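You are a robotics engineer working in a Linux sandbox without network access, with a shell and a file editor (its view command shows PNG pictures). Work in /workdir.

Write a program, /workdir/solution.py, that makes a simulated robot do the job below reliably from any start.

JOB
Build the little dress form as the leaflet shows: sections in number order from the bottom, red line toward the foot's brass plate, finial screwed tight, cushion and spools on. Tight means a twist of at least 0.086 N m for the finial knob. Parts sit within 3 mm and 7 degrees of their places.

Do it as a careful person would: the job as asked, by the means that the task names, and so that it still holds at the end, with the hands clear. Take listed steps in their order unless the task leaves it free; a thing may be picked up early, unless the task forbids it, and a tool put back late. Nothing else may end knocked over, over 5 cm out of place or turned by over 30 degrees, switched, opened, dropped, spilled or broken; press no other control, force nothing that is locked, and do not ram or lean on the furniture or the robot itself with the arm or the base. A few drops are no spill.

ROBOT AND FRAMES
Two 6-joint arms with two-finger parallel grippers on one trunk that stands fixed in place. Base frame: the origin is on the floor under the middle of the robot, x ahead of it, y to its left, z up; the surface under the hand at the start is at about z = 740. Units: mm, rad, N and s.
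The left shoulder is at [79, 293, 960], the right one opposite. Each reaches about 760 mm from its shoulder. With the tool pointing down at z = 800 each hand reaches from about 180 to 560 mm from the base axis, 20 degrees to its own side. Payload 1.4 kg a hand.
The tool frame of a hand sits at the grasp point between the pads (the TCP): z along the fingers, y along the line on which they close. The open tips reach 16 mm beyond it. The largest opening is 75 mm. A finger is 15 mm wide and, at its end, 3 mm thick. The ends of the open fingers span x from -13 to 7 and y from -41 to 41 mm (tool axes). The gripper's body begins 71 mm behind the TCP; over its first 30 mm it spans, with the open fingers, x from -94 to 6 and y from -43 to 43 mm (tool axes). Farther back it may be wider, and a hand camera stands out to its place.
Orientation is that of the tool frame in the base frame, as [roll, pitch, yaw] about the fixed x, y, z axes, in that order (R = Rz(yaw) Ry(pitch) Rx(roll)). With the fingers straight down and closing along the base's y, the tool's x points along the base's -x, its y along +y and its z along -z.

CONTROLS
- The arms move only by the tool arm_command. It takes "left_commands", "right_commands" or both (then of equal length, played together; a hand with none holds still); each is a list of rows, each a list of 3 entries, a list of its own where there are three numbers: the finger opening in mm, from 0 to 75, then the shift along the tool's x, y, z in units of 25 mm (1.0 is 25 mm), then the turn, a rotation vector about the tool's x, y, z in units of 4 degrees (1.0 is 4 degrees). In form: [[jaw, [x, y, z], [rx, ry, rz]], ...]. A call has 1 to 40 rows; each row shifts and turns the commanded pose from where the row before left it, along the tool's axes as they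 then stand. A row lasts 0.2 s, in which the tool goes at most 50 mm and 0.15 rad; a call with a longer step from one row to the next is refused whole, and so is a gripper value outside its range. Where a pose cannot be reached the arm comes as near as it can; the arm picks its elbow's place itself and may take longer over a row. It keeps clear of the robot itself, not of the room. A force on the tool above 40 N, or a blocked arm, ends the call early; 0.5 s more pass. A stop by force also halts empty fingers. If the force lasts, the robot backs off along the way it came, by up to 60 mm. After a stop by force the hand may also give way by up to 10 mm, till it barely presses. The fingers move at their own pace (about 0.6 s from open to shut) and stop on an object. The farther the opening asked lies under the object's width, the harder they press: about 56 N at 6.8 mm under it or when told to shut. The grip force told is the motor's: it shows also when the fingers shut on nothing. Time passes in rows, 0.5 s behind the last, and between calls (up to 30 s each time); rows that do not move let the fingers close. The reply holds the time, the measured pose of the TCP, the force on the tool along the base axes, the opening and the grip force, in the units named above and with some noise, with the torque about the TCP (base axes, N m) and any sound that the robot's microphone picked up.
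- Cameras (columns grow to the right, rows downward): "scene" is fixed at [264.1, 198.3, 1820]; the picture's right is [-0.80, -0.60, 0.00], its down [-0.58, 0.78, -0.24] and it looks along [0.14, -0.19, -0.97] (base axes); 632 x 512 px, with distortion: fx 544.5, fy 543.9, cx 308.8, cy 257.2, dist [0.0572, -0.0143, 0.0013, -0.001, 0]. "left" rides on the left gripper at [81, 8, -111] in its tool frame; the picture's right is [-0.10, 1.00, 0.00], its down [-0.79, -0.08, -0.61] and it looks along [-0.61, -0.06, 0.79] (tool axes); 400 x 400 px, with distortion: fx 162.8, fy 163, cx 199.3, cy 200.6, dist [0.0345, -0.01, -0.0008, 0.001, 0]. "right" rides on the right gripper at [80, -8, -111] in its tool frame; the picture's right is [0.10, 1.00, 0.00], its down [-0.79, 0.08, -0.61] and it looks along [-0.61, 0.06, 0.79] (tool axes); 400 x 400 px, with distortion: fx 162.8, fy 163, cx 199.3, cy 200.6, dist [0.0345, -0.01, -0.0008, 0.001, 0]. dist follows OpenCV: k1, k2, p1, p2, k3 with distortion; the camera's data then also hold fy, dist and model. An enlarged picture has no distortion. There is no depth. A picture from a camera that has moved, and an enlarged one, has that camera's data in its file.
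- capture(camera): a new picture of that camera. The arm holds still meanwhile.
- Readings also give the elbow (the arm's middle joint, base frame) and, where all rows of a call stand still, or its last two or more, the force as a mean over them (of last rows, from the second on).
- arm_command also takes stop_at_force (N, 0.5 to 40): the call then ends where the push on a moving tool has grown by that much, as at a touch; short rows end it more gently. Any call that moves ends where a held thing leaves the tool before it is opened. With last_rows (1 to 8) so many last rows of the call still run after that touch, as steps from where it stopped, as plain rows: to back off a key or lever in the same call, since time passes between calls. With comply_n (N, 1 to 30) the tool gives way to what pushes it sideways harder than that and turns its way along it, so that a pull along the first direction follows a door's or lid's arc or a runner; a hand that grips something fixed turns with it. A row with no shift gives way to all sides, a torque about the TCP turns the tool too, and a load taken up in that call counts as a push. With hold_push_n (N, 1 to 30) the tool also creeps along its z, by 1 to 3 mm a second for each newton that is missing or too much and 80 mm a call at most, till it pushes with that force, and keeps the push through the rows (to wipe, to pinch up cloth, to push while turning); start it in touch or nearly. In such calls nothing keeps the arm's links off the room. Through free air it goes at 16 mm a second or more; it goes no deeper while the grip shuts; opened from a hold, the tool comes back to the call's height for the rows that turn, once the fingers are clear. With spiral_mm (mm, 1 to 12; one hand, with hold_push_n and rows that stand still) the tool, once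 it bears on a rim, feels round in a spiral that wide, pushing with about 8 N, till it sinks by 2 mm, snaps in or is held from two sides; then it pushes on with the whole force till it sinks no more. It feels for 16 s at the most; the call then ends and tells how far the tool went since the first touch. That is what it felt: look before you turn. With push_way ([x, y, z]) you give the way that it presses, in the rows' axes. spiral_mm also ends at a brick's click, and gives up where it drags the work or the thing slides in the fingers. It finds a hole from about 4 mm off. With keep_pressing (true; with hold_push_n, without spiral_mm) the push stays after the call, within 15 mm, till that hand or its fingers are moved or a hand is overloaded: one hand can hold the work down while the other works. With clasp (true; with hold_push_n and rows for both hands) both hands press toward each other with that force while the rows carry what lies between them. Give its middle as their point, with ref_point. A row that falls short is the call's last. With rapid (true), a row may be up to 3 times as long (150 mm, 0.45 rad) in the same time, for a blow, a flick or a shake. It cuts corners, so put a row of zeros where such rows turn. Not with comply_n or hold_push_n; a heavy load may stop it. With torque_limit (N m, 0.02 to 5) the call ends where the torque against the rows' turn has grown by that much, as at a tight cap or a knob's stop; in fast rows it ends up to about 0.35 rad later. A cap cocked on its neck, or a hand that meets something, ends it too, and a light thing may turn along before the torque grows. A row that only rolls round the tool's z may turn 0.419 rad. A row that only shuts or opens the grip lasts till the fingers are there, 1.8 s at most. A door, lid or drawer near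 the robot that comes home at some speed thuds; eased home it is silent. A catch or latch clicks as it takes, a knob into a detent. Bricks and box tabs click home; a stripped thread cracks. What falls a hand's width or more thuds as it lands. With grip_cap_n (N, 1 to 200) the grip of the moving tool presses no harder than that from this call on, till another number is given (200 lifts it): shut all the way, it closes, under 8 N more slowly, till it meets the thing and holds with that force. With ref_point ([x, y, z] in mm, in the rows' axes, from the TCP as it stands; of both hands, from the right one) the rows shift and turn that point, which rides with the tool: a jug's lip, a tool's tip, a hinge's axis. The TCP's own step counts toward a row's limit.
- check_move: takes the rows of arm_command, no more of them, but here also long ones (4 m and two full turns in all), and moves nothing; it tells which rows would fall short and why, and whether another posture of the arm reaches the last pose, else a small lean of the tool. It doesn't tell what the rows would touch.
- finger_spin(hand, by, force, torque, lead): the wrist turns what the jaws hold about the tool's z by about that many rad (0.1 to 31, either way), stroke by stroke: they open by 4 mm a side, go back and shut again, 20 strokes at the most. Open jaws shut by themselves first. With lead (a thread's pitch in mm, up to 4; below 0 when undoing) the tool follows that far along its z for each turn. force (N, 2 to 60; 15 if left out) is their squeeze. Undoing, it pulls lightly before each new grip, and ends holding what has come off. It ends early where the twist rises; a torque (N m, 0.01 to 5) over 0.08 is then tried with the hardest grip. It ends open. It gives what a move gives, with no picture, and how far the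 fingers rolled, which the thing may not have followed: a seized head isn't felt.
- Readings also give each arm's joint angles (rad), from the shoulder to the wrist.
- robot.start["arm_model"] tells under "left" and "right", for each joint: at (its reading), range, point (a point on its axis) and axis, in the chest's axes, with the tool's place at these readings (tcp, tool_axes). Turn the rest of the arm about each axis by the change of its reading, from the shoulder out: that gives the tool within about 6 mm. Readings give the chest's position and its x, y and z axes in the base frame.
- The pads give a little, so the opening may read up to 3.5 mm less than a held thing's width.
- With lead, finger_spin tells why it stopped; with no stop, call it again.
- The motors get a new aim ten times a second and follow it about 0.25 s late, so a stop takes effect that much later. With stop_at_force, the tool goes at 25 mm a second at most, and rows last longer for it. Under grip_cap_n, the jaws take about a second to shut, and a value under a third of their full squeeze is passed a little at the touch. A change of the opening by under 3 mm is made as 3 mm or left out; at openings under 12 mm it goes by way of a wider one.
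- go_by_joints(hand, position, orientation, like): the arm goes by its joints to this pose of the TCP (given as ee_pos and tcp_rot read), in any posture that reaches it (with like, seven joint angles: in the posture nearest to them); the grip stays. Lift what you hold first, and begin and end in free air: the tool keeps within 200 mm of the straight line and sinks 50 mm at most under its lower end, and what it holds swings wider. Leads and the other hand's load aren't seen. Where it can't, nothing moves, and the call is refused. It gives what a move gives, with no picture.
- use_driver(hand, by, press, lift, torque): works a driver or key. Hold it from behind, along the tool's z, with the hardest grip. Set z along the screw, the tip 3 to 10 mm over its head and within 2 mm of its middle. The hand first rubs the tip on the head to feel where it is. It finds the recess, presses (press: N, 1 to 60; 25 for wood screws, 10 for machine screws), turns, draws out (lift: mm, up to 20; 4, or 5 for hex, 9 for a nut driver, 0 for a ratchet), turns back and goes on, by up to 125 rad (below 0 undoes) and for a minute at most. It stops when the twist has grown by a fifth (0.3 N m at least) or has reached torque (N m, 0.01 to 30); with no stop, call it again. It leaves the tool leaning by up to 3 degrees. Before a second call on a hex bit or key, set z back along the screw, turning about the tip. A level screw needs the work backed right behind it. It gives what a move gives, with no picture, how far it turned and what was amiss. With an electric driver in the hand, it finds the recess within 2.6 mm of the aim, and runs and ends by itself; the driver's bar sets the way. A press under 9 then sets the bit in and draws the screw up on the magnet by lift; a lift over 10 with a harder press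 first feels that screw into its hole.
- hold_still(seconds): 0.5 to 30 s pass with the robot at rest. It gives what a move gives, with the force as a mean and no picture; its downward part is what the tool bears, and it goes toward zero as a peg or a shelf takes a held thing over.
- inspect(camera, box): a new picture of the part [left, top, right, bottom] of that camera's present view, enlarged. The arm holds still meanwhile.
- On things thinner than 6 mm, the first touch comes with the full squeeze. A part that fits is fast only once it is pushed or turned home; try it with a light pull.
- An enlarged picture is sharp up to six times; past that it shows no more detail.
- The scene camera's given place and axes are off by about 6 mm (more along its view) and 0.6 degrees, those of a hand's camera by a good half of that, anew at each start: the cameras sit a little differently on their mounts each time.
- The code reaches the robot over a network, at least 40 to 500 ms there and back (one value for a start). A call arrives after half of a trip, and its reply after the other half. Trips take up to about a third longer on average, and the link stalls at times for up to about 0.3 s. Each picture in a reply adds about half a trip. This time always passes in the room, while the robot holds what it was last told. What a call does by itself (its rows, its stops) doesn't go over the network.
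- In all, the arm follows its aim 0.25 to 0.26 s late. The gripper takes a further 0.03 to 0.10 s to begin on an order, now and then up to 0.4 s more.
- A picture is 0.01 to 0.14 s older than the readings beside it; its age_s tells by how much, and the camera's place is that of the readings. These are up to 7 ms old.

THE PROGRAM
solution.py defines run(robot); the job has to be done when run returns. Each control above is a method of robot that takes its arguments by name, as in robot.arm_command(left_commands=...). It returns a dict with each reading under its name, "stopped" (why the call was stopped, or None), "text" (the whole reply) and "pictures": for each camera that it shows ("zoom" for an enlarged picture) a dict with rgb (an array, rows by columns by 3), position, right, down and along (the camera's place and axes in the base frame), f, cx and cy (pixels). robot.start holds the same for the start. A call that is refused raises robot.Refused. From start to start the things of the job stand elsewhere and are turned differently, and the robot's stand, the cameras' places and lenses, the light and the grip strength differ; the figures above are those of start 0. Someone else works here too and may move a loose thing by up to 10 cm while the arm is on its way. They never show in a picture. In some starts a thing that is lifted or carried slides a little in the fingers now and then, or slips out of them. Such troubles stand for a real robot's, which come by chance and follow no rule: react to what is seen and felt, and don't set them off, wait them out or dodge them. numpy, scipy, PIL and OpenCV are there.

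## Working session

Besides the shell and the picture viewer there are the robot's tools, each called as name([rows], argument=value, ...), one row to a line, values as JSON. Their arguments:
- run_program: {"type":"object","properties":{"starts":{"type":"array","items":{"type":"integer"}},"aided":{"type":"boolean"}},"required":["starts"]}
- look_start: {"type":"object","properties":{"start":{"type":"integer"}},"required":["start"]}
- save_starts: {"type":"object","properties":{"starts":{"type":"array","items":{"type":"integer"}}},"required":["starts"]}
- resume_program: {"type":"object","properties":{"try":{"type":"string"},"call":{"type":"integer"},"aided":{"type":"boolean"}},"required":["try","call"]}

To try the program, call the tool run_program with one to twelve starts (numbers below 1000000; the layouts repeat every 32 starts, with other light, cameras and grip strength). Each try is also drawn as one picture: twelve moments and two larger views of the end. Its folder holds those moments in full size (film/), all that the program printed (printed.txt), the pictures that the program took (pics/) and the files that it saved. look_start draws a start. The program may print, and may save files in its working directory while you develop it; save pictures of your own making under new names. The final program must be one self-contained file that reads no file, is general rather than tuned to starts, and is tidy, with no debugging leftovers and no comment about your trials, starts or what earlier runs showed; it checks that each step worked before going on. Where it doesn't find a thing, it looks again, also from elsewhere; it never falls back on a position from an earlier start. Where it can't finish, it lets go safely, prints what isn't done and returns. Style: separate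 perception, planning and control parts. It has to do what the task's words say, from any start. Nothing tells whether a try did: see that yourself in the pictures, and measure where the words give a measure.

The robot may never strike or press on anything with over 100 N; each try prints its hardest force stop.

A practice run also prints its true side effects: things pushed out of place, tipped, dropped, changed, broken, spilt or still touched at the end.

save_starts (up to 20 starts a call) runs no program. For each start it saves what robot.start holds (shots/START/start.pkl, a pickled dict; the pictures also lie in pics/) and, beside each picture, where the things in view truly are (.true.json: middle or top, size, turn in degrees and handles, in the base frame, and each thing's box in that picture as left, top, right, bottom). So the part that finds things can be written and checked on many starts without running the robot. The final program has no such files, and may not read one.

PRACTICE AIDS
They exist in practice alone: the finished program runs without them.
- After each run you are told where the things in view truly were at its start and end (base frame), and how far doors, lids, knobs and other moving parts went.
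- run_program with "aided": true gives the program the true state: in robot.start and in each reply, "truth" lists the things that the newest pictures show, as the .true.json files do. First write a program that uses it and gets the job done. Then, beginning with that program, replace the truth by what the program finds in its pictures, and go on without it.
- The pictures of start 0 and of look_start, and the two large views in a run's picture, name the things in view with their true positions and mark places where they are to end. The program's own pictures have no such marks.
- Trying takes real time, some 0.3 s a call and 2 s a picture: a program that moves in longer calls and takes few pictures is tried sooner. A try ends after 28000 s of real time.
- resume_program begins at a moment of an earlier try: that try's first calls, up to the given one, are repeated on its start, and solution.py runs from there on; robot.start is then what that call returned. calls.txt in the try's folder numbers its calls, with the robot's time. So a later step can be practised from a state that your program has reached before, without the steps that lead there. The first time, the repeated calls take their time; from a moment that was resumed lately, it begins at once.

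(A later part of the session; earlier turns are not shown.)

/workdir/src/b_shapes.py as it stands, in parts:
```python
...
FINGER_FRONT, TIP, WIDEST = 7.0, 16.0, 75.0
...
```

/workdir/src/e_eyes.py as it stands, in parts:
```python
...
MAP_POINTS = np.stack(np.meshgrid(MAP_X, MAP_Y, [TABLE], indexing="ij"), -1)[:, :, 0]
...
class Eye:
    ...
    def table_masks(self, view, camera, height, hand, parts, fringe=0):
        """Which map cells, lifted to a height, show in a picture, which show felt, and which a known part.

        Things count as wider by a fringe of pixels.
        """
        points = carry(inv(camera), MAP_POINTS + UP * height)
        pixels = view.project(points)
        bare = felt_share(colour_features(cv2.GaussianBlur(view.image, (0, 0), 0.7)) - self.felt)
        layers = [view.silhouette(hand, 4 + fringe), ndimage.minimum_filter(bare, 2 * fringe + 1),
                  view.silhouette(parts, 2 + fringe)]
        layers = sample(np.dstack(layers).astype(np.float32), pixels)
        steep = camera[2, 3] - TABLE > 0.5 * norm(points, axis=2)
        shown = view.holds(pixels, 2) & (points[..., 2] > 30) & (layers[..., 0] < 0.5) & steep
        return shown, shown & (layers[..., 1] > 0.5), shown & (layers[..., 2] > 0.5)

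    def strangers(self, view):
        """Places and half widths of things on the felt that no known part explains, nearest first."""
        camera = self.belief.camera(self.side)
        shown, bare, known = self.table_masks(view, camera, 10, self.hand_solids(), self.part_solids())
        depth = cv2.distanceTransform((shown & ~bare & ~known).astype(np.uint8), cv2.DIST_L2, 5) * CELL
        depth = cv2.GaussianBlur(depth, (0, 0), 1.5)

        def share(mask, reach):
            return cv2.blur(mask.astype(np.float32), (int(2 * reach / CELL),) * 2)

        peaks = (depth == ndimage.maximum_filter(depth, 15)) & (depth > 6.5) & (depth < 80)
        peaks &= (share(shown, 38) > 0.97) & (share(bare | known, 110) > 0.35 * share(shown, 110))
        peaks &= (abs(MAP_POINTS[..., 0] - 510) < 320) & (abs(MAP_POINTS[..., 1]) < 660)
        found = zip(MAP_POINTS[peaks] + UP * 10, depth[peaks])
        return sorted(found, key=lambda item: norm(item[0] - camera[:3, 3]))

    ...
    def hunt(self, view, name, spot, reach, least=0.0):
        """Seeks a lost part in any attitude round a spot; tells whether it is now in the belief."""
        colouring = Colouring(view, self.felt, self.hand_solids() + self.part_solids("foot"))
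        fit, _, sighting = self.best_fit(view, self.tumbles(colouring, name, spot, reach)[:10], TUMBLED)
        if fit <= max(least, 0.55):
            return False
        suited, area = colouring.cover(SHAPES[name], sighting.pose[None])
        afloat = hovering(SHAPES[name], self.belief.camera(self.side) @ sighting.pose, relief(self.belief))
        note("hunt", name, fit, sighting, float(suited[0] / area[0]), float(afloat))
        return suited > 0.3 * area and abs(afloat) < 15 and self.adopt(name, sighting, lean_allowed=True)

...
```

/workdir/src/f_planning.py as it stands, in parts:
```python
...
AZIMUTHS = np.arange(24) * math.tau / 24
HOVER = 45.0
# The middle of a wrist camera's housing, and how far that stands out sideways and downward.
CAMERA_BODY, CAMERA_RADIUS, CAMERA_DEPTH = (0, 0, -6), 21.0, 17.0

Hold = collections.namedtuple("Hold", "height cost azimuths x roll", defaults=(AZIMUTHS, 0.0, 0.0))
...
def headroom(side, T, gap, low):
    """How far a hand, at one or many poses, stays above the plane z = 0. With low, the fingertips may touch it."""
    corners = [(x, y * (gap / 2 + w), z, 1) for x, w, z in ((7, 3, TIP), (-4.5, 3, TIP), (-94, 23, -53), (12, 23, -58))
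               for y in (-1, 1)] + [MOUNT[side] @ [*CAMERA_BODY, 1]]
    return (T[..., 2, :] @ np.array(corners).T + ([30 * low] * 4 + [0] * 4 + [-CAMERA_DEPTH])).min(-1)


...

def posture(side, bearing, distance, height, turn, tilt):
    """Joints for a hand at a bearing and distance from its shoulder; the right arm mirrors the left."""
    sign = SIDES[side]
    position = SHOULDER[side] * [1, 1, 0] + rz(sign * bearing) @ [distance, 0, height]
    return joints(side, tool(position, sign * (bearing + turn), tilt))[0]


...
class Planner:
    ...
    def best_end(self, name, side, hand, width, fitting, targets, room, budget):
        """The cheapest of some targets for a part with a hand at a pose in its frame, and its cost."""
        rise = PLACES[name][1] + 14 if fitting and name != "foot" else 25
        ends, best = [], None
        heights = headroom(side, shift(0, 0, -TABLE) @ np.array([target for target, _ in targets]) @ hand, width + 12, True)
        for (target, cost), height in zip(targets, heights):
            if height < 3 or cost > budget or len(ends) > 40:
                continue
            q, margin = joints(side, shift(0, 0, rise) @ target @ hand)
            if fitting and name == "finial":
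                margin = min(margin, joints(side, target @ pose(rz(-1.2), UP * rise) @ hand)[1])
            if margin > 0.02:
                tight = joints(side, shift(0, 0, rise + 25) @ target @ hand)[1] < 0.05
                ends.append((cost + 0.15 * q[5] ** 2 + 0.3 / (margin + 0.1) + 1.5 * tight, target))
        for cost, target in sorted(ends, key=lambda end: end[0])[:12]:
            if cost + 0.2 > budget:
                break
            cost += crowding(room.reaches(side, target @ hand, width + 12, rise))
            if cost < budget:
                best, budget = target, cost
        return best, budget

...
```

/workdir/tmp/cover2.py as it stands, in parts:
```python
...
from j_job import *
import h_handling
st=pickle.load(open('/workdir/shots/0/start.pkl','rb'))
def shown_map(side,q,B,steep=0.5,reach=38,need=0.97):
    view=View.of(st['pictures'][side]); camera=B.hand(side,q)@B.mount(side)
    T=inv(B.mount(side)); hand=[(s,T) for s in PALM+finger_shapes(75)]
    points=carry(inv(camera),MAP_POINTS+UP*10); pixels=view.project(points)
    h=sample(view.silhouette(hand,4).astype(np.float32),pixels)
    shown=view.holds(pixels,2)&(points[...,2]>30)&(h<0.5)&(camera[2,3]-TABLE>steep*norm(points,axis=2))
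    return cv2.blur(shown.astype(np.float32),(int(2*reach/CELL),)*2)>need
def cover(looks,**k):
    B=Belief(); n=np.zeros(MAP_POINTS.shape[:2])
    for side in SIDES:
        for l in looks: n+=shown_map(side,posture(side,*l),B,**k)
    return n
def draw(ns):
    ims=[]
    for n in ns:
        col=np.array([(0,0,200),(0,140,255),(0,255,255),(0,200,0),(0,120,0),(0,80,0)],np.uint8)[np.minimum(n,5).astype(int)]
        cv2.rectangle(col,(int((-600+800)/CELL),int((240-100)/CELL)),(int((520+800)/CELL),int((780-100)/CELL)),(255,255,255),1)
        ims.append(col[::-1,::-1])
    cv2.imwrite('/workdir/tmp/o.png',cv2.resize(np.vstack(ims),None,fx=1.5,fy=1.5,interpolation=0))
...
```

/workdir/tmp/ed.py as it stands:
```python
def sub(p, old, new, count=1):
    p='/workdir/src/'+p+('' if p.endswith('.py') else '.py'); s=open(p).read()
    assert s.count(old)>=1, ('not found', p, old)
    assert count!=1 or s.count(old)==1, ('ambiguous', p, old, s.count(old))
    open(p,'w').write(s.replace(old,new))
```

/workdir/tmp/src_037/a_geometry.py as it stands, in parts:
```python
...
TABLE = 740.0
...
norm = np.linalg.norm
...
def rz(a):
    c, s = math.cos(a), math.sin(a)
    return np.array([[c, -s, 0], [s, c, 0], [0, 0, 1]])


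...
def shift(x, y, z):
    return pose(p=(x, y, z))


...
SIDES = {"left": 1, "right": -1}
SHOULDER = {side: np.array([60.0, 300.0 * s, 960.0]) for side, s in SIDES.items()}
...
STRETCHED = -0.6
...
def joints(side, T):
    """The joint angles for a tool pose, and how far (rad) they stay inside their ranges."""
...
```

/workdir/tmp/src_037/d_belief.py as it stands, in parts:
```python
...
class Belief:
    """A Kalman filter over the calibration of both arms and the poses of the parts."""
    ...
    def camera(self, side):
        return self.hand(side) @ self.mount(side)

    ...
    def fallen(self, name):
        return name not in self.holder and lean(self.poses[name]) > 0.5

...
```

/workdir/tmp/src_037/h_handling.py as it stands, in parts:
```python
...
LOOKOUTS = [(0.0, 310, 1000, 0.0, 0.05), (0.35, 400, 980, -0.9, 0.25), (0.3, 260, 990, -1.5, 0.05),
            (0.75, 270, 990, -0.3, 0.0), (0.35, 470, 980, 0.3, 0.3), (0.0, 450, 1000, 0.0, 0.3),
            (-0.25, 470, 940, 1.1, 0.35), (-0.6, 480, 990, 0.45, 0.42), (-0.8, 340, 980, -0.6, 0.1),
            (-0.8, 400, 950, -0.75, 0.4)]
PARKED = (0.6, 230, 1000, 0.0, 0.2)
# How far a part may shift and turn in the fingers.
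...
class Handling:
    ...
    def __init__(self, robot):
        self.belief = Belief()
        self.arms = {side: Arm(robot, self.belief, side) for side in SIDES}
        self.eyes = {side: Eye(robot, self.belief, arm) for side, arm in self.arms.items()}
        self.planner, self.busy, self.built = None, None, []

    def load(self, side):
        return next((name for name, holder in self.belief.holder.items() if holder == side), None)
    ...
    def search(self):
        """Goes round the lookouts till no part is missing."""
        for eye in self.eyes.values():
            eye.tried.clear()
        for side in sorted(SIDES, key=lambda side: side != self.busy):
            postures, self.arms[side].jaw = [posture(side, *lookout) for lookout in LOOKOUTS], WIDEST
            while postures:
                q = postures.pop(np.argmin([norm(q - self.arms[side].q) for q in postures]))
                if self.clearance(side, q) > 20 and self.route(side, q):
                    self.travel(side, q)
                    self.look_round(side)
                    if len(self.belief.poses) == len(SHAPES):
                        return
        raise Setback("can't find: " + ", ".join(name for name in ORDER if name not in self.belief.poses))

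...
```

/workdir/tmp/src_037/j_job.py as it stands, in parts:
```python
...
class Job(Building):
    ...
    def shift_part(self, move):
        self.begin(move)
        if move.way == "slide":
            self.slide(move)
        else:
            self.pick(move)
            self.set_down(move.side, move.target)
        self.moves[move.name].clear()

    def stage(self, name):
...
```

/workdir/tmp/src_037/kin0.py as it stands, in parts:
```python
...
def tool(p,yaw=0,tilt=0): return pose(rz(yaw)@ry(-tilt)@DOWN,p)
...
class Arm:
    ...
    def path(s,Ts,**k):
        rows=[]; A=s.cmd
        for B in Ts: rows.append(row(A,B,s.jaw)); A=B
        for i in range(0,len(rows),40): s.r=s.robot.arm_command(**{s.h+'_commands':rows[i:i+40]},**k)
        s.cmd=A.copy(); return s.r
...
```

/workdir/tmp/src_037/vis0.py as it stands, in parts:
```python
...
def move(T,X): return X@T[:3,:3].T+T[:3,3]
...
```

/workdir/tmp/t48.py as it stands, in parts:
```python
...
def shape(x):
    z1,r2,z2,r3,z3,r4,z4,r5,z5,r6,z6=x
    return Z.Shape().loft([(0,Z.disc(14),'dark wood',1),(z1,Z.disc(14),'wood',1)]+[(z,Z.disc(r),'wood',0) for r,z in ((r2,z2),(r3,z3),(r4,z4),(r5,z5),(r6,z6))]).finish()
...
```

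```bash
cd /workdir && cat > tmp/cover4.py <<'E'
import sys; sys.path.insert(0,'/workdir/tmp')
from cover2 import *
B=Belief(); K=dict(steep=float(sys.argv[1]),reach=30)
X,Y=MAP_POINTS[...,0],MAP_POINTS[...,1]
R=(X>235)&(X<810)&(Y>-640)&(Y<560)&(np.hypot(X-79,abs(Y)-293)<740)
n=cover(LOOKOUTS,**K); rng=np.random.default_rng(0); C=[]
print(np.bincount(np.minimum(n[R],5).astype(int))/R.sum())
for _ in range(2500):
    l=(round(rng.uniform(-0.9,0.9),2),int(rng.uniform(25,58))*10,int(rng.uniform(97,106))*10,round(rng.uniform(-1.5,1.5),1),round(rng.uniform(0,0.8),2))
    T=tool(SHOULDER['left']*[1,1,0]+rz(l[0])@[l[1],0,l[2]],l[0]+l[3],l[4]); q,m=joints('left',T)
    if m<0.15 or q[2]<STRETCHED+0.05 or T[0,3]>620 or T[1,3]>520 or T[1,3]<-40: continue
    C.append((l,sum(shown_map(s,posture(s,*l),B,**K)*1 for s in SIDES)))
print(len(C)); ns=[n.copy()]
for k in range(3):
    sc=[(0.35**(n+c)[R]).mean() for l,c in C]; o=np.argsort(sc)
    print([(C[i][0],round(sc[i],4)) for i in o[:4]]); n=n+C[o[0]][1]; print(np.bincount(np.minimum(n[R],5).astype(int))/R.sum()); ns.append(n.copy())
draw([ns[0],ns[2]])
E
time python3 tmp/cover4.py 0.45
```

```text
[0.00341026 0.02627301 0.03998879 0.1148463  0.12236756 0.69311408]
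998
[((-0.24, 280, 1030, 0.9, 0.33), np.float64(0.0109)), ((-0.0, 300, 1020, 1.2, 0.55), np.float64(0.011)), ((0.01, 270, 1040, 0.5, 0.27), np.float64(0.011)), ((-0.2, 340, 1040, 1.0, 0.49), np.float64(0.0111))]
[2.42922545e-04 5.26020742e-03 2.79641222e-02 5.11538821e-02
 1.38811548e-01 7.76567318e-01]
[((-0.0, 300, 1020, 1.2, 0.55), np.float64(0.0054)), ((0.61, 270, 990, -0.8, 0.2), np.float64(0.0055)), ((0.15, 250, 1010, 0.9, 0.54), np.float64(0.0055)), ((0.59, 320, 1010, -0.7, 0.16), np.float64(0.0055))]
[2.42922545e-04 2.09287116e-03 6.95132206e-03 3.17200785e-02
 6.98962908e-02 8.89096515e-01]
[((-0.71, 250, 1050, 0.3, 0.33), np.float64(0.0025)), ((-0.84, 380, 1050, 0.1, 0.34), np.float64(0.0026)), ((0.85, 250, 990, -1.2, 0.36), np.float64(0.0026)), ((0.61, 270, 990, -0.8, 0.2), np.float64(0.0026))]
[0.         0.         0.00475568 0.01297767 0.03174811 0.95051855]
real	1m3.823s
user	0m54.488s
sys	0m10.577s
```

View /workdir/tmp/o.png

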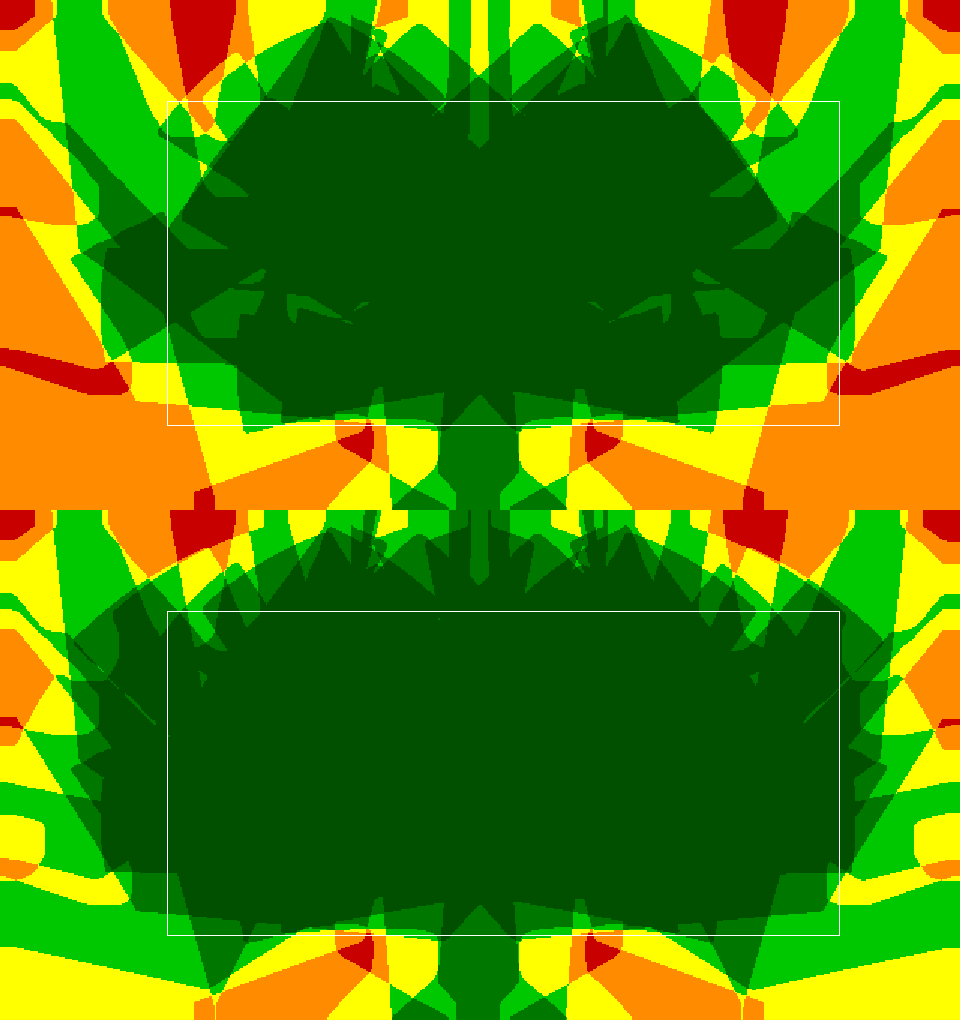

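```bash
cd /workdir && cat src/a_geometry.py | sed -n 1,170p
```

```text
"""Builds the little dress form with two soft arms and their wrist cameras.

Units are mm, rad and N. A pose is a 4 x 4 matrix; a twist is a shift followed by a rotation vector.
Each part has its origin in the middle of its underside, z up, and its front (red line, plate) at -y.
"""
import collections
import copy
import functools
import itertools
import math

import cv2
import numpy as np
from scipy import ndimage
from scipy.sparse.csgraph import dijkstra
from scipy.spatial import cKDTree
from scipy.spatial.transform import Rotation

# ======================================================================================================
# Geometry and kinematics
# ======================================================================================================

TABLE = 740.0
UP = np.array([0.0, 0.0, 1.0])
norm = np.linalg.norm


def rx(a):
    c, s = math.cos(a), math.sin(a)
    return np.array([[1, 0, 0], [0, c, -s], [0, s, c]])


def ry(a):
    c, s = math.cos(a), math.sin(a)
    return np.array([[c, 0, s], [0, 1, 0], [-s, 0, c]])


def rz(a):
    c, s = math.cos(a), math.sin(a)
    return np.array([[c, -s, 0], [s, c, 0], [0, 0, 1]])


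def pose(R=np.eye(3), p=(0, 0, 0)):
    T = np.eye(4)
    T[:3, :3], T[:3, 3] = R, p
    return T


def shift(x, y, z):
    return pose(p=(x, y, z))


def inv(T):
    return pose(T[:3, :3].T, -T[:3, :3].T @ T[:3, 3])


def carry(T, points):
    return np.asarray(points) @ T[:3, :3].T + T[:3, 3]


def nudge(t):
    """The pose of a twist."""
    return pose(cv2.Rodrigues(np.array(t[3:], float))[0], t[:3])


def twist(T):
    """The twist of a pose."""
    return np.concatenate([T[:3, 3], Rotation.from_matrix(T[:3, :3]).as_rotvec()])


def adjoint(T):
    """Takes small twists from the frame T to its parent frame."""
    x, y, z = T[:3, 3]
    A = np.zeros((6, 6))
    A[:3, :3] = A[3:, 3:] = T[:3, :3]
    A[:3, 3:] = np.array([[0, -z, y], [z, 0, -x], [-y, x, 0]]) @ T[:3, :3]
    return A


def blend(A, B, share):
    """The pose that lies a share of the straight way from A to B."""
    return A @ nudge(twist(inv(A) @ B) * share)


def wrap(angle):
    return (angle + math.pi) % math.tau - math.pi


def heading(T):
    return math.atan2(T[1, 0], T[0, 0])


def lean(T):
    """How far the z axis of a pose is off the vertical."""
    return math.acos(np.clip(T[2, 2], -1, 1))


def standing(x, y, yaw=0.0):
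    return pose(rz(yaw), (x, y, TABLE))


DOWN = np.diag([-1.0, 1.0, -1.0])


def tool(position, azimuth, tilt):
    """A hand whose fingers close level and point down, tilted forward along the azimuth."""
    return pose(rz(azimuth) @ ry(-tilt) @ DOWN, position)


SIDES = {"left": 1, "right": -1}
SHOULDER = {side: np.array([60.0, 300.0 * s, 960.0]) for side, s in SIDES.items()}
MOUNT = {side: pose(rz(math.pi / 2 + 0.0977 * s) @ rx(-0.659), (80.4, 7.87 * s, -110.8))
         for side, s in SIDES.items()}
UPPER_ARM, FOREARM, WRIST, HAND = 264.0, np.array([245.0, 0.0, 60.0]), 74.0, np.array([44.0, 0.0, 166.3])
JOINT_LOW = np.array([-2.5, -1.536, -1.15, -3.107, -1.536, -2.059])
JOINT_HIGH = np.array([2.5, 2.059, 1.483, -0.035, 1.536, 2.059])
# The elbow's angle from which on an arm counts as stretched.
STRETCHED = -0.6
LINK_MASS = np.array([1.4, 1.0, 0.4, 0.4, 0.9])


def chain(side, q):
    """The tool's pose, and a point on each joint's axis and that axis."""
    turned = rz(q[0])
    shoulder = SHOULDER[side] + turned[:, 0] * 20
    elbow = shoulder + (turned @ ry(q[1]))[:, 2] * UPPER_ARM
    wrist = elbow + turned @ ry(q[1] + q[2]) @ FOREARM
    pitched = turned @ ry(q[1] + q[2] + q[3])
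    knuckle = wrist - pitched[:, 2] * WRIST
    R = pitched @ rx(-q[4]) @ rz(-q[5]) @ DOWN
    points = np.array([SHOULDER[side], shoulder, elbow, wrist, knuckle, knuckle])
    axes = np.array([UP, turned[:, 1], turned[:, 1], turned[:, 1], -pitched[:, 0], R[:, 2]])
    return pose(R, knuckle + R @ HAND), points, axes


def forward(side, q):
    return chain(side, q)[0]


def joints(side, T):
    """The joint angles for a tool pose, and how far (rad) they stay inside their ranges."""
    knuckle = T[:3, 3] - T[:3, :3] @ HAND - SHOULDER[side]
    turn = math.atan2(knuckle[1], knuckle[0])
    M = rz(-turn) @ T[:3, :3] @ DOWN
    pitch = math.atan2(M[0, 2], M[2, 2])
    out = math.hypot(knuckle[0], knuckle[1]) - 20 + WRIST * math.sin(pitch)
    high = knuckle[2] + WRIST * math.cos(pitch)
    forearm = math.hypot(FOREARM[0], FOREARM[2])
    cosine = (out ** 2 + high ** 2 - UPPER_ARM ** 2 - forearm ** 2) / (2 * UPPER_ARM * forearm)
    bend = math.acos(max(-1.0, min(1.0, cosine)))
    lift = math.atan2(out, high) - math.atan2(forearm * math.sin(bend), UPPER_ARM + forearm * math.cos(bend))
    elbow = bend - math.atan2(FOREARM[0], FOREARM[2])
    q = np.array([turn, lift, elbow, pitch - lift - elbow, math.asin(max(-1.0, min(1.0, M[1, 2]))),
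                  math.atan2(-M[1, 0], M[1, 1])])
    return q, min((q - JOINT_LOW).min(), (JOINT_HIGH - q).min())


def gravity_torques(T, points, axes, load):
    """What the arm's own weight and a load at the tool put on each joint, in N m."""
    masses = np.array([(points[1] + points[2]) / 2, (points[2] + points[3]) / 2, points[3], points[4],
                       points[4] + T[:3, 2] * 55])
    torques = -0.001 * load * np.cross(axes, T[:3, 3] - points)[:, 2]
    for joint, first in ((1, 0), (2, 1), (3, 3), (4, 4)):
        x, y, _ = LINK_MASS[first:] @ (masses[first:] - points[joint])
        torques[joint] += (axes[joint, 1] * x - axes[joint, 0] * y) * 0.00981
    return torques
```

```bash
cd /workdir && cat src/g_control.py; grep -n "def topples" -A22 src/b_shapes.py; grep -n "def resting" -A8 src/b_shapes.py; grep -n "FALLS" -B1 -A8 src/b_shapes.py | head -40
```

```text
from f_planning import *

# ======================================================================================================
# Control
# ======================================================================================================

# How far each joint trails its command, by friction, once it has moved.
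FRICTION = np.array([0.0045, 0.014, 0.007, 0.007, 0.0075, 0.0065])
# A swing of the joints that overcomes their friction and hardly shifts the tool.
SWING = np.array([0.005, 0.0135, -0.0105, 0.008, 0.008, 0.0065])
# What the command must add to the joints for the sag of an empty arm.
BIAS = np.array([0.0, -0.004, -0.001, -0.001, 0.0, 0.0])
# How hard the joints hold against a load, in N mm for each rad.
STIFFNESS = np.array([85e3, 85e3, 85e3, 10e3, 10e3, 10e3])
# An arm that trails its command by much more than this counts as blocked.
MOST_LAG = 80.0


def paced(side, path, speed):
    """Postures, one to a row, along a chain of postures: easing in and out, at up to a speed in mm/s."""
    fine = np.vstack([np.linspace(a, b, 12, endpoint=False) for a, b in zip(path, path[1:])] + [path[-1]])
    poses = [forward(side, q) for q in fine]
    steps = np.array([twist(inv(A) @ B) for A, B in zip(poses, poses[1:])])
    lengths = np.max([norm(steps[:, :3], axis=1), 330 * norm(steps[:, 3:], axis=1),
                      280 * abs(np.diff(fine, axis=0)).max(1)], 0)
    way = np.concatenate([[0], np.cumsum(lengths + 1e-6)])
    ramp = 2 + int(speed / 80)
    count = int(way[-1] / (0.2 * speed)) + ramp
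    pace = np.minimum((np.minimum(np.arange(count), np.arange(count)[::-1]) + 1) / ramp, 1)
    marks = np.cumsum(pace) / pace.sum() * way[-1]
    return list(np.column_stack([np.interp(marks, way, angles) for angles in fine.T]))


class Arm:
    """Moves one arm along joint paths and keeps the belief up with its readings."""

    def __init__(self, robot, belief, side):
        self.robot, self.belief, self.side = robot, belief, side
        self.jaw, self.camera_offsets, self.bias, self.weight = WIDEST, [], BIAS, 0.0
        self.aim = self.read_joints(robot.start)
        self.take(robot.start)

    def read_joints(self, reply):
        q = np.delete(reply[f"{self.side}_joint angles"], 2) - np.array([0, 0, 1, 1, 1, 0]) * math.pi / 2
        return q * [-1, 1, 1, 1, -1, -1] if self.side == "left" else q

    def take(self, reply):
        self.q, self.gap = self.read_joints(reply), reply[f"{self.side}_finger_gap"]
        self.force, self.torque = (np.array(reply[f"{self.side}_{what}"]) for what in ("force", "torque"))
        self.stopped, self.fresh = reply["stopped"], True
        if f"{self.side} hand out of reach" in reply["text"]:
            self.stopped = "a pose is out of reach"
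        if self.stopped:
            self.aim = self.q
        self.belief.read(self.side, self.q, self.aim - self.command(self.q), self.weight)

    def read_camera(self, camera):
        """A picture's camera pose is a finer reading than the joints', but for a fixed offset."""
        T = camera @ inv(MOUNT[self.side])
        if self.fresh:
            self.camera_offsets.append(T[:3, 3] - forward(self.side, self.q)[:3, 3])
        T[:3, 3] -= np.mean(self.camera_offsets, 0)
        self.q, self.fresh = joints(self.side, T)[0], False
        self.belief.read(self.side, self.q, self.aim - self.command(self.q), self.weight)

    def command(self, q, push=0.0):
        """The aim at which the arm rests at joint readings, bearing its load and pressing down with a force."""
        T, points, axes = chain(self.side, q)
        levers = np.cross(axes, T[:3, 3] - points)
        give = (self.weight - push) * levers[:, 2] / STIFFNESS
        return q + self.bias + give * MOST_LAG / max(norm(give @ levers), MOST_LAG)

    def order(self, control, aim, **arguments):
        try:
            reply = control(**arguments)
        except self.robot.Refused as refusal:
            raise Setback(str(refusal)) from refusal
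        self.aim = aim
        self.take(reply)

    def jump(self, q):
        """Goes by joints through free air; afterwards the robot's command is known exactly."""
        T = forward(self.side, q)
        self.order(self.robot.go_by_joints, q, hand=self.side, position=T[:3, 3].tolist(),
                   orientation=Rotation.from_matrix(T[:3, :3]).as_euler("xyz").tolist())

    def play(self, aims, **options):
        """Plays one row for each aim."""
        for first in range(0, len(aims), 40):
            chunk = aims[first:first + 40]
            poses = [forward(self.side, q) for q in [self.aim, *chunk]]
            steps = [twist(inv(A) @ B) for A, B in zip(poses, poses[1:])]
            rows = [[float(self.jaw), (step[:3] / 25).tolist(), (step[3:] / math.radians(4)).tolist()]
                    for step in steps]
            self.order(self.robot.arm_command, chunk[-1], **{f"{self.side}_commands": rows}, **options)
            if self.stopped:
                raise Setback(self.stopped)

    def follow(self, postures, speed=200.0):
        """Goes through postures and comes to rest in the last."""
        self.bias = BIAS
        aims = [self.command(q) for q in postures]
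        aims[-1] += np.sign(postures[-1] - [self.q, *postures][-2]) * FRICTION
        self.play(paced(self.side, [self.aim, *aims], speed) + [aims[-1]] * 2)
        self.jump(aims[-1])

    def line(self, T):
        """Joint readings along the straight way to a true tool pose."""
        now = self.belief.hand(self.side)
        count = int(norm(T[:3, 3] - now[:3, 3]) / 15) + 1
        path = [self.belief.readings_for(self.side, blend(now, T, (k + 1) / count)) for k in range(count)]
        if path[-1][1] < 0:
            raise Setback("a pose is out of reach")
        return [q for q, _ in path]

    def glide(self, T, speed=60.0):
        """Takes the tool straight to a true pose, leading each joint by its friction or by the lead that it has."""
        path = self.line(T)
        way = np.clip((path[-1] - self.q) / 0.004, -1, 1)
        lead = way * np.clip(np.sign(way) * (self.aim - self.command(self.q)), FRICTION, 1.7 * FRICTION)
        self.play(paced(self.side, [self.aim, *(self.command(q) + lead for q in path)], speed))

    def trace(self, poses, speed=150.0, **options):
        """Takes the tool through true poses, leading each joint by its friction in the way that it then moves."""
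        path = paced(self.side, [self.q] + [self.belief.readings_for(self.side, T)[0] for T in poses], speed)
        leads = np.clip(np.diff([self.q, *path], axis=0) / 0.002, -1, 1) * FRICTION
        self.play([self.command(q) + lead for q, lead in zip(path, leads)], **options)

    def miss(self, T):
        """How far the tool is short of a pose."""
        return T[:3, 3] - self.belief.hand(self.side)[:3, 3]

    def ease(self, T, speed=60.0):
        """Goes straight to a pose and swings out there, which leaves the joints free of their friction."""
        path = self.line(T)
        aims = [self.command(q) for q in path]
        approach = paced(self.side, [self.aim, *aims], speed) if norm(self.miss(T)) > 4 else []
        swings = [aims[-1] + size * (-1) ** k * SWING for k, size in enumerate(np.linspace(1.9, 0.5, 8))]
        self.play(approach + [aim for aim in swings for _ in range(2)] + aims[-1:])
        self.bias = self.bias + 0.5 * np.clip(path[-1] - self.q, -0.03, 0.03)

    def settle(self, T, across, along, tries=3):
        """Eases to a pose till it is met sideways and in height."""
        for _ in range(tries):
            self.ease(T)
            miss = self.miss(T)
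            note("settle", miss)
            if norm(miss[:2]) < across and abs(miss[2]) < along:
                break

    def hoist(self, T, weight):
        """Lifts a heavy load to a pose, and corrects the guess of its weight by how far the arm sags."""
        for share in (0.35, 0.7):
            self.weight = share * weight
            self.glide(self.belief.hand(self.side))
        self.weight = weight
        for _ in range(4):
            self.glide(T)
            note("hoist", self.weight, self.miss(T), self.force)
            if abs(self.miss(T)[2]) < 9:
                break
            self.weight = float(np.clip(self.weight + self.miss(T)[2] / 5, 0, 15))

    def wiggle(self, poses, push):
        """Goes through poses with swinging joints, which keeps friction away, and at the last presses down."""
        path = [self.belief.readings_for(self.side, T)[0] for T in poses]
        aims = [self.command(q) for q in path] + [self.command(path[-1], push * min(k / 5, 1)) for k in range(8)]
        sizes = [1.9] * (len(aims) - 2) + [1.1, 0.0]
        self.play([aim + size * (-1) ** k * SWING for k, (aim, size) in enumerate(zip(aims, sizes)) for _ in range(2)])

    def relax(self):
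        """Stays in place, neither pressing nor bearing anything."""
        self.weight, self.bias = 0.0, BIAS if self.weight else self.bias
        self.glide(self.belief.hand(self.side))

    def shut(self, force):
        self.jaw = 0.0
        self.play([self.aim] * 3, grip_cap_n=force)

    def open(self, jaw):
        self.jaw = min(jaw, WIDEST)
        self.pause()

    def pause(self):
        self.play([self.aim] * 3)

    def steady(self):
        """A stretched arm swings on after a move; waits till it is still."""
        for _ in range(8 if self.fresh and self.q[2] < STRETCHED else 0):
            before = self.q
            self.pause()
            if abs(self.q - before).max() < 0.003:
                break
110:    def topples(self, azimuth, slant):
111-        """The slant in which the shape comes to rest from another one, with the same side of it raised."""
112-        slants = np.linspace(0, math.pi, 61)
113-        ups = np.column_stack([np.sin(slants), 0 * slants, np.cos(slants)]) @ rz(-azimuth)
114-        heights, k = ((self.centre - self.vertices) @ ups.T).max(0), abs(slants - slant).argmin()
115-        while (lowest := min(range(max(k - 1, 0), min(k + 2, 61)), key=heights.__getitem__)) != k:
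116-            k = lowest
117-        return slants[k]
118-
119-
120-# Half width, front and back of the form at each joint between sections, and half way up each section.
121-SEAMS = [(43, 27, 29), (43.5, 27, 31), (41, 26, 29), (35, 24, 24), (31, 22, 20), (34, 25, 22), (38, 34, 24),
122-         (41, 26, 24)]
123-BELLIES = [(43.7, 27.3, 30.3), (42.6, 26.7, 30.3), (38.4, 25.3, 26.7), (33.4, 23.2, 22.2), (32.9, 23.7, 21.4),
124-           (36.3, 29.9, 23.5), (39.9, 30.4, 24.5)]
125-SECTION, PEG, PEGS = 21.0, 8.0, ((-16.0, 4.0), (16.0, 2.75))
126-PIN = 62.6
127-
128-
129-def contour(half_width, front, back):
130-    return oval(half_width, front, back, 2.37)
131-
132-
106:    def resting(self, R):
107-        """The pose with a turn in which the shape lies on the plane z = 0, with its middle over the origin."""
108-        return pose(R, [*-(R @ self.middle)[:2], -(self.vertices @ R[2]).min()])
109-
110-    def topples(self, azimuth, slant):
111-        """The slant in which the shape comes to rest from another one, with the same side of it raised."""
112-        slants = np.linspace(0, math.pi, 61)
113-        ups = np.column_stack([np.sin(slants), 0 * slants, np.cos(slants)]) @ rz(-azimuth)
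114-        heights, k = ((self.centre - self.vertices) @ ups.T).max(0), abs(slants - slant).argmin()
242-
243:FALLS = {name: falls_of(name) for name in SHAPES}
244-
245-# A finger's cross sections: the tool's z, its back edge (x), and its inner and outer face (y) when shut.
246-FINGER = [(-62, -90, 3.8, 23), (-53, -90, 3.5, 23), (-44, -65.6, 2.7, 21.4), (-33, -48.2, 2.0, 16.6),
247-          (-20, -36.7, 1.3, 11.2), (-7, -25.2, 0.5, 6.7), (4, -15.4, 0, 5.0), (16, -4.5, 0, 2.7)]
248-FINGER_FRONT, TIP, WIDEST = 7.0, 16.0, 75.0
249-
250-
251-def add_finger(shape, sign, gap):
```

```bash
cd /workdir && grep -n "=====\|SETBACK\|DROP\|FOUND\|STATE\|plan \|down \|gripped" runs/038_start100/log.txt | sed -n '/stage blue spool\|stage yellow spool/,$p' | cut -c1-200 | head -70
```

```text
457:[c363 p139 t680] ===== stage yellow spool 
458:[c363 p139 t680] plan yellow spool lift right 8.37 0.10 0.50 
459:[c363 p139 t680] plan yellow spool slide None inf None None 
465:[c371 p142 t700] gripped yellow spool gap 32.00 width 32.10 force [0.6 0.8 1.7] moved [0.  0.1 1.8] 
473:[c381 p145 t724] down [-1.1 -0.6 -0.9] [-0.9 -0.7  1.1] 
475:[c384 p146 t728] ===== find yellow spool 
476:[c384 p146 t728] STATE yellow spool [([348.0, 60.0, 768.0], 33.0, 0), ([541.0, -180.0, 804.0], 171.0, 27)] 
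515:[c404 p157 t753] FOUND yellow spool [([348.0, 60.0, 768.0], 33.0, 0), ([548.0, -182.0, 755.0], -108.0, 90)] [ 547.7 -179.5  755.2] 90.03 
516:[c404 p157 t753] ===== stage yellow spool 
517:[c404 p157 t753] plan yellow spool lift right 8.27 0.40 0.50 
518:[c404 p157 t753] plan yellow spool slide None inf None None 
530:[c415 p160 t778] gripped yellow spool gap 32.00 width 32.02 force [ 1.2 -0.2 -0.2] moved [-1.9 -0.1  0.8] 
536:[c423 p163 t794] down [ 0.4 -0.2 -0.3] [-1.  -0.7  0.5] 
538:[c426 p164 t797] ===== find yellow spool 
539:[c426 p164 t797] STATE yellow spool [([348.0, 60.0, 768.0], 33.0, 0), ([541.0, -179.0, 805.0], 150.0, 27)] 
575:[c445 p174 t822] FOUND yellow spool [([348.0, 60.0, 768.0], 33.0, 0), ([536.0, -186.0, 755.0], -132.0, 90)] [ 535.5 -183.3  755.3] 90.00 
576:[c445 p174 t822] ===== stage yellow spool 
577:[c445 p174 t822] plan yellow spool lift right 8.12 0.40 0.50 
578:[c445 p174 t822] plan yellow spool slide None inf None None 
590:[c456 p177 t846] gripped yellow spool gap 32.00 width 32.00 force [-0.5 -0.3  0.7] moved [ 0.1  0.2 -1. ] 
596:[c464 p180 t861] down [ 0.3 -1.4 -0. ] [-0.4  0.2  2.2] 
598:[c467 p181 t865] ===== find yellow spool 
599:[c467 p181 t865] STATE yellow spool [([348.0, 60.0, 768.0], 33.0, 0), ([553.0, -193.0, 755.0], -122.0, 90)] 
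635:[c486 p191 t889] FOUND yellow spool [([348.0, 60.0, 768.0], 33.0, 0), ([553.0, -193.0, 755.0], -122.0, 90)] [ 552.5 -190.8  755.3] 90.08 
636:[c486 p191 t889] ===== stage yellow spool 
637:[c486 p191 t889] plan yellow spool lift right 8.20 0.40 0.50 
638:[c486 p191 t889] plan yellow spool slide None inf None None 
649:[c495 p194 t910] gripped yellow spool gap 32.00 width 32.04 force [-1.1  0.1  1. ] moved [-1.9 -0.  -0.2] 
655:[c503 p197 t925] down [ 1.6 -1.2  0.9] [-0.8 -0.2  1.1] 
661:[c507 p199 t929] ===== stage yellow spool 
662:[c507 p199 t929] plan yellow spool lift right 8.15 0.10 0.50 
663:[c507 p199 t929] plan yellow spool slide None inf None None 
671:[c518 p202 t951] gripped yellow spool gap 32.00 width 32.13 force [-2.9  0.3  0.2] moved [2.3 2.1 4.3] 
678:[c530 p205 t976] down [-2.1 -0.4 -0.2] [-2.8  0.3  4.2] 
680:[c533 p206 t980] ===== find yellow spool 
681:[c533 p206 t980] STATE yellow spool [([348.0, 60.0, 768.0], 33.0, 0), ([543.0, -180.0, 808.0], -74.0, 26)] 
703:[c542 p211 t990] FOUND yellow spool [([348.0, 60.0, 768.0], 33.0, 0), ([504.0, -150.0, 755.0], -114.0, 90)] [ 503.1 -147.7  754.7] 90.34 
704:[c542 p211 t990] ===== stage yellow spool 
705:[c542 p211 t990] plan yellow spool lift right 8.05 0.10 0.50 
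706:[c542 p211 t990] plan yellow spool slide None inf None None 
715:[c552 p214 t1011] gripped yellow spool gap 32.00 width 32.17 force [-2.2 -0.2  1.4] moved [1.6 0.7 4.4] 
721:[c560 p217 t1026] down [ 0.6 -0.6 -0.6] [-1.4 -0.9  1.6] 
723:[c563 p218 t1030] ===== find yellow spool 
724:[c563 p218 t1030] STATE yellow spool [([348.0, 60.0, 768.0], 33.0, 0), ([541.0, -179.0, 805.0], -43.0, 27)] 
760:[c582 p228 t1054] FOUND yellow spool [([348.0, 60.0, 768.0], 33.0, 0), ([548.0, -187.0, 755.0], 56.0, 90)] [ 547.8 -184.9  755.4] 90.03 
761:[c582 p228 t1054] ===== stage yellow spool 
762:[c582 p228 t1054] plan yellow spool lift right 8.16 0.40 0.50 
763:[c582 p228 t1054] plan yellow spool slide None inf None None 
774:[c592 p231 t1074] gripped yellow spool gap 32.00 width 32.02 force [0.3 0.3 0.5] moved [1.8 0.9 0.3] 
780:[c600 p234 t1088] down [ 1.3 -1.8  1.2] [-0.7 -0.4  1.4] 
782:[c603 p235 t1092] ===== find yellow spool 
783:[c603 p235 t1092] STATE yellow spool [([348.0, 60.0, 768.0], 33.0, 0), ([569.0, -175.0, 755.0], -120.0, 90)] 
819:[c622 p245 t1117] FOUND yellow spool [([348.0, 60.0, 768.0], 33.0, 0), ([569.0, -175.0, 755.0], -120.0, 90)] [ 568.8 -172.7  755.6] 90.09 
820:[c622 p245 t1117] ===== stage yellow spool 
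821:[c622 p245 t1117] plan yellow spool lift right 8.37 0.40 0.50 
822:[c622 p245 t1117] plan yellow spool slide None inf None None 
833:[c633 p248 t1143] gripped yellow spool gap 32.00 width 32.05 force [-2.3 -0.7  0.5] moved [-0.   0.7 -0.4] 
839:[c641 p251 t1159] down [ 0.6 -0.1  0.8] [-2.1 -0.9  0.8] 
845:[c645 p253 t1162] ===== stage yellow spool 
```

```bash
cd /workdir && cat > tmp/e45.py <<'E'
from ed import sub
sub('e_eyes','steep = camera[2, 3] - TABLE > 0.5 * norm(points, axis=2)','steep = camera[2, 3] - TABLE > 0.45 * norm(points, axis=2)')
sub('e_eyes','share(shown, 38) > 0.97','share(shown, 30) > 0.97')
sub('e_eyes','return suited > 0.3 * area','return suited > 0.48 * area')
sub('h_handling','''            (-0.25, 470, 940, 1.1, 0.35), (-0.6, 480, 990, 0.45, 0.42), (-0.8, 340, 980, -0.6, 0.1),
            (-0.8, 400, 950, -0.75, 0.4)]
''','''            (-0.25, 470, 940, 1.1, 0.35), (0.0, 300, 1020, 1.2, 0.55), (-0.24, 280, 1030, 0.9, 0.33),
            (-0.6, 480, 990, 0.45, 0.42), (-0.8, 340, 980, -0.6, 0.1), (-0.8, 400, 950, -0.75, 0.4)]
# How far a search strays from them, so that each one sees the table anew.
STRAYING = np.array([0.1, 20, 15, 0.25, 0.06])
''')
sub('h_handling','''        self.planner, self.busy, self.built = None, None, []
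''','''        self.planner, self.busy, self.built = None, None, []
        self.random = np.random.default_rng(0)
''')
sub('h_handling','''            postures, self.arms[side].jaw = [posture(side, *lookout) for lookout in LOOKOUTS], WIDEST
            while postures:
''','''            lookouts = LOOKOUTS + STRAYING * self.random.uniform(-1, 1, np.shape(LOOKOUTS))
            postures = [q for q, margin in (joints(side, lookout_pose(side, *at)) for at in lookouts) if margin > 0.03]
            self.arms[side].jaw = WIDEST
            while postures:
''')
sub('f_planning','''def posture(side, bearing, distance, height, turn, tilt):
    """Joints for a hand at a bearing and distance from its shoulder; the right arm mirrors the left."""
    sign = SIDES[side]
    position = SHOULDER[side] * [1, 1, 0] + rz(sign * bearing) @ [distance, 0, height]
    return joints(side, tool(position, sign * (bearing + turn), tilt))[0]
''','''def lookout_pose(side, bearing, distance, height, turn, tilt):
    """The pose of a hand at a bearing and distance from its shoulder; the right arm mirrors the left."""
    sign = SIDES[side]
    position = SHOULDER[side] * [1, 1, 0] + rz(sign * bearing) @ [distance, 0, height]
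    return tool(position, sign * (bearing + turn), tilt)


def posture(side, *lookout):
    return joints(side, lookout_pose(side, *lookout))[0]
''')
sub('f_planning','''        heights = headroom(side, shift(0, 0, -TABLE) @ np.array([target for target, _ in targets]) @ hand, width + 12, True)
        for (target, cost), height in zip(targets, heights):
            if height < 3 or cost > budget or len(ends) > 40:
''','''        hands = shift(0, 0, -TABLE) @ np.array([target for target, _ in targets]) @ hand
        possible = (headroom(side, hands, width + 12, low=True) > 3) & (abs(hands[:, 2, 1]) < MOST_ROLL)
        for target, cost in itertools.compress(targets, possible):
            if cost > budget or len(ends) > 40:
''')
sub('f_planning','''HOVER = 45.0
''','''HOVER = 45.0
# Fingers that close along a steeper slope than this have the part lying on the lower one.
MOST_ROLL = 0.55
''')
sub('j_job','''        self.moves[move.name].clear()
''','''        if move.name in self.belief.poses and not self.belief.fallen(move.name):
            self.moves[move.name].clear()
''')
E
cd tmp && python3 e45.py && cd .. && python3 - <<'E'
import sys; sys.path.insert(0,'/workdir/src')
from j_job import *
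rng=np.random.default_rng(0)
for l in LOOKOUTS:
    m=[joints('left',lookout_pose('left',*(np.array(l)+STRAYING*rng.uniform(-1,1,5))))[1] for _ in range(200)]
    print(l, round(joints('left',lookout_pose('left',*l))[1],2), np.mean(np.array(m)>0.03), posture('left',*l).round(2))
E
cat tmp/t44.py
```

```text
(0.0, 310, 1000, 0.0, 0.05) 0.14 0.99 [ 0.    0.27 -0.14 -0.18  0.   -0.  ]
(0.35, 400, 980, -0.9, 0.25) 0.25 1.0 [ 0.35  0.47 -0.34 -0.28  0.19  0.88]
(0.3, 260, 990, -1.5, 0.05) 0.18 1.0 [ 0.17 -0.03  0.24 -0.22  0.05  1.37]
(0.75, 270, 990, -0.3, 0.0) 0.17 1.0 [ 0.71  0.15  0.05 -0.2   0.    0.26]
(0.35, 470, 980, 0.3, 0.3) 0.21 0.825 [ 0.35  0.75 -0.79 -0.25 -0.09 -0.29]
(0.0, 450, 1000, 0.0, 0.3) 0.22 0.945 [ 0.    0.65 -0.7  -0.25  0.   -0.  ]
(-0.25, 470, 940, 1.1, 0.35) 0.23 0.945 [-0.28  0.76 -0.65 -0.26 -0.32 -1.11]
(0.0, 300, 1020, 1.2, 0.55) 0.2 0.935 [-0.16  0.02  0.08 -0.23 -0.54 -1.33]
(-0.24, 280, 1030, 0.9, 0.33) 0.21 1.0 [-0.28 -0.04  0.08 -0.24 -0.26 -0.91]
(-0.6, 480, 990, 0.45, 0.42) 0.34 0.99 [-0.63  0.67 -0.67 -0.37 -0.19 -0.44]
(-0.8, 340, 980, -0.6, 0.1) 0.24 1.0 [-0.84  0.33 -0.14 -0.27  0.05  0.56]
(-0.8, 400, 950, -0.75, 0.4) 0.56 1.0 [-0.76  0.35 -0.04 -0.6   0.28  0.75]
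import sys,time; sys.path.insert(0,'/workdir/tmp')
from replay import *
ck=sorted(glob.glob('/workdir/runs/029_start44/ck_*add_pole*'))[0]
job,r,Z=load('029/44',int(ck.split('ck_')[1][:4]),'/workdir/src',0,True)
from z_dev import *
np.set_printoptions(precision=2,suppress=True,linewidth=200)
P=job.planner; b=job.belief; rng=np.random.default_rng(1)
for name in sys.argv[2:]:
    keep=b.poses[name].copy(); S=SHAPES[name]
    for F in FALLS[name]:
        res=[];t0=time.time()
        for k in range(int(sys.argv[1])):
            tree=cKDTree(P.room(name).points[:,:2])
            while True:
                x,y=rng.uniform(270,600),rng.uniform(-450,450)
                if tree.query([x,y])[0]>S.size/2+12: break
            b.put(name,standing(x,y,rng.uniform(0,6.28))@F,on_table(1,.02)); s=''
            for step in range(4):
                m=P.plan(name,'lift')
                if m is None: s+='X'; break
                T=m.target; c=carry(T,S.vertices); low=c[c[:,2].argmin()]; up=T[:3,2]; cen=carry(T,S.centre)
                s+='%.1f'%lean(T)+(('[w%.0f r%.0f f%.1f>r%.0f]'%(m.grasp.width,norm((b.where(name)[:3,3]-SHOULDER[m.side])[:2]),(lambda o:b.where(name)[:2,2]@o/norm(o))((b.where(name)[:3,3]-SHOULDER[m.side])[:2]),norm((T[:3,3]-SHOULDER[m.side])[:2]))) if os.environ.get('V') else '')
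                u=T[2,:3]; end=S.topples(math.atan2(u[1],u[0]),lean(T))
                if end==0: s+='!'; break
                s+='>'
                pass
                R=Rotation.from_rotvec(np.cross(UP,up)/max(norm(np.cross(UP,up)),1e-6)*(end-lean(T))).as_matrix()@T[:3,:3]
                b.put(name,shift(*cen[:2],TABLE)@S.resting(R),on_table(1,.02))
            res.append(s)
        print(name,'lean %.2f'%lean(F),'ok %d/%d'%(sum('!' in s for s in res),len(res)),' '.join(res),'%.0fs'%(time.time()-t0),flush=True)
    b.put(name,keep,on_table(1,.02))
```

```bash
cd /workdir && grep -n "DROP\|STATE\|hunt\|=====\|SETBACK" runs/038_start96/log.txt | sed -n '/DROP pole/,$p' | cut -c1-220 | head -40; grep -n "identify" runs/038_start96/log.txt | tail -30 | cut -c1-200 | head -30
```

```text
515:[c372 p144 t633] DROP pole d 97 [380.1  90.5 836.8] 
516:[c375 p144 t638] SETBACK injected drop 
517:[c376 p144 t639] DROPPED pole 
527:[c379 p147 t639] ===== find pole 
528:[c379 p147 t639] STATE pole [([377.0, 109.0, 767.0], 0.0, 60)] 
717:[c483 p204 t760] SETBACK can't find: pole 
727:[c486 p206 t762] ===== find pole 
728:[c486 p206 t762] STATE pole [([377.0, 109.0, 767.0], 0.0, 60)] 
919:[c591 p264 t884] SETBACK can't find: pole 
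925:[c594 p266 t886] ===== find pole 
926:[c594 p266 t886] STATE pole [([377.0, 109.0, 767.0], 0.0, 60)] 
927:[c594 p266 t886] SETBACK given up 
933:[c597 p268 t888] ===== find pole 
846:[c547 p240 t829] identify pole 0.21 r0.00 | pole 0.20 r0.00 | pole 0.17 r0.00 | pole 0.16 r0.00 
848:[c548 p241 t829] identify [] 
849:[c548 p241 t829] identify [] 
850:[c549 p242 t829] identify pole 0.23 r0.00 | pole 0.18 r0.00 | pole 0.12 r0.00 | pole 0.10 r0.00 
854:[c554 p244 t838] identify section 5 0.14 r0.00 | section 4 0.12 r0.00 | section 4 0.11 r0.00 | section 6 0.10 r0.00 
855:[c554 p244 t838] identify pole 0.16 r0.00 | pole 0.15 r0.00 | pole 0.15 r0.00 | pole 0.11 r0.00 
857:[c555 p245 t838] identify foot 0.19 r0.00 | foot 0.17 r0.00 
858:[c555 p245 t838] identify pole 0.34 r0.00 | pole 0.21 r0.00 | pole 0.20 r0.00 | pole 0.20 r0.00 
865:[c564 p248 t851] identify section 2 0.19 r0.00 | section 4 0.17 r0.00 | shoulder 0.16 r0.00 | shoulder 0.16 r0.00 
866:[c564 p248 t851] identify pole 0.17 r0.00 | pole 0.13 r0.00 | pole 0.11 r0.00 | pole 0.10 r0.00 
875:[c572 p251 t864] identify finial 0.13 r0.00 
876:[c572 p251 t864] identify pole 0.22 r0.00 | pole 0.22 r0.00 | pole 0.19 r0.00 | pole 0.19 r0.00 
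878:[c573 p252 t864] identify hem board 0.09 r0.00 | hem board 0.08 r0.00 | section 1 0.06 r0.00 | pole 0.06 r0.00 
879:[c573 p252 t864] identify pole 0.19 r0.00 | pole 0.15 r0.00 | pole 0.15 r0.00 | pole 0.11 r0.00 
881:[c574 p253 t864] identify section 6 0.14 r0.00 | section 2 0.12 r0.00 | pole 0.08 r0.00 | pole 0.08 r0.00 
882:[c574 p253 t864] identify pole 0.10 r0.00 | pole 0.10 r0.00 | pole 0.08 r0.00 | pole 0.07 r0.00 
884:[c575 p254 t864] identify section 7 0.11 r0.00 | section 2 0.09 r0.00 | section 2 0.06 r0.00 | section 3 0.06 r0.00 
885:[c575 p254 t864] identify pole 0.16 r0.00 | pole 0.16 r0.00 | pole 0.15 r0.00 | pole 0.14 r0.00 
886:[c576 p255 t864] identify pole 0.21 r0.00 | pole 0.17 r0.00 | pole 0.17 r0.00 | pole 0.15 r0.00 
893:[c580 p257 t871] identify section 3 0.05 r0.00 | foot 0.04 r0.00 | foot 0.03 r0.00 | shoulder 0.02 r0.00 
894:[c580 p257 t871] identify pole 0.27 r0.00 | pole 0.23 r0.00 | pole 0.19 r0.00 | pole 0.19 r0.00 
895:[c581 p258 t871] identify pole 0.32 r0.00 | pole 0.25 r0.00 | pole 0.18 r0.00 | pole 0.16 r0.00 
908:[c585 p260 t878] identify shoulder 0.14 r0.00 | shoulder 0.13 r0.00 | section 2 0.12 r0.00 | section 3 0.09 r0.00 
909:[c585 p260 t878] identify pole 0.13 r0.00 | pole 0.12 r0.00 | pole 0.12 r0.00 | pole 0.11 r0.00 
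911:[c586 p261 t878] identify section 6 0.10 r0.00 | section 6 0.08 r0.00 | section 1 0.07 r0.00 | section 1 0.07 r0.00 
912:[c586 p261 t878] identify pole 0.14 r0.00 | pole 0.14 r0.00 | pole 0.11 r0.00 | pole 0.10 r0.00 
913:[c587 p262 t878] identify pole 0.22 r0.00 | pole 0.19 r0.00 | pole 0.16 r0.00 | pole 0.13 r0.00 
918:[c591 p264 t884] identify pole 0.25 r0.00 | pole 0.23 r0.00 | pole 0.23 r0.00 | pole 0.21 r0.00 
924:[c594 p266 t886] identify pole 0.22 r0.00 | pole 0.15 r0.00 | pole 0.14 r0.00 | pole 0.14 r0.00 
932:[c597 p268 t888] identify pole 0.28 r0.00 | pole 0.26 r0.00 | pole 0.23 r0.00 | pole 0.16 r0.00 
```

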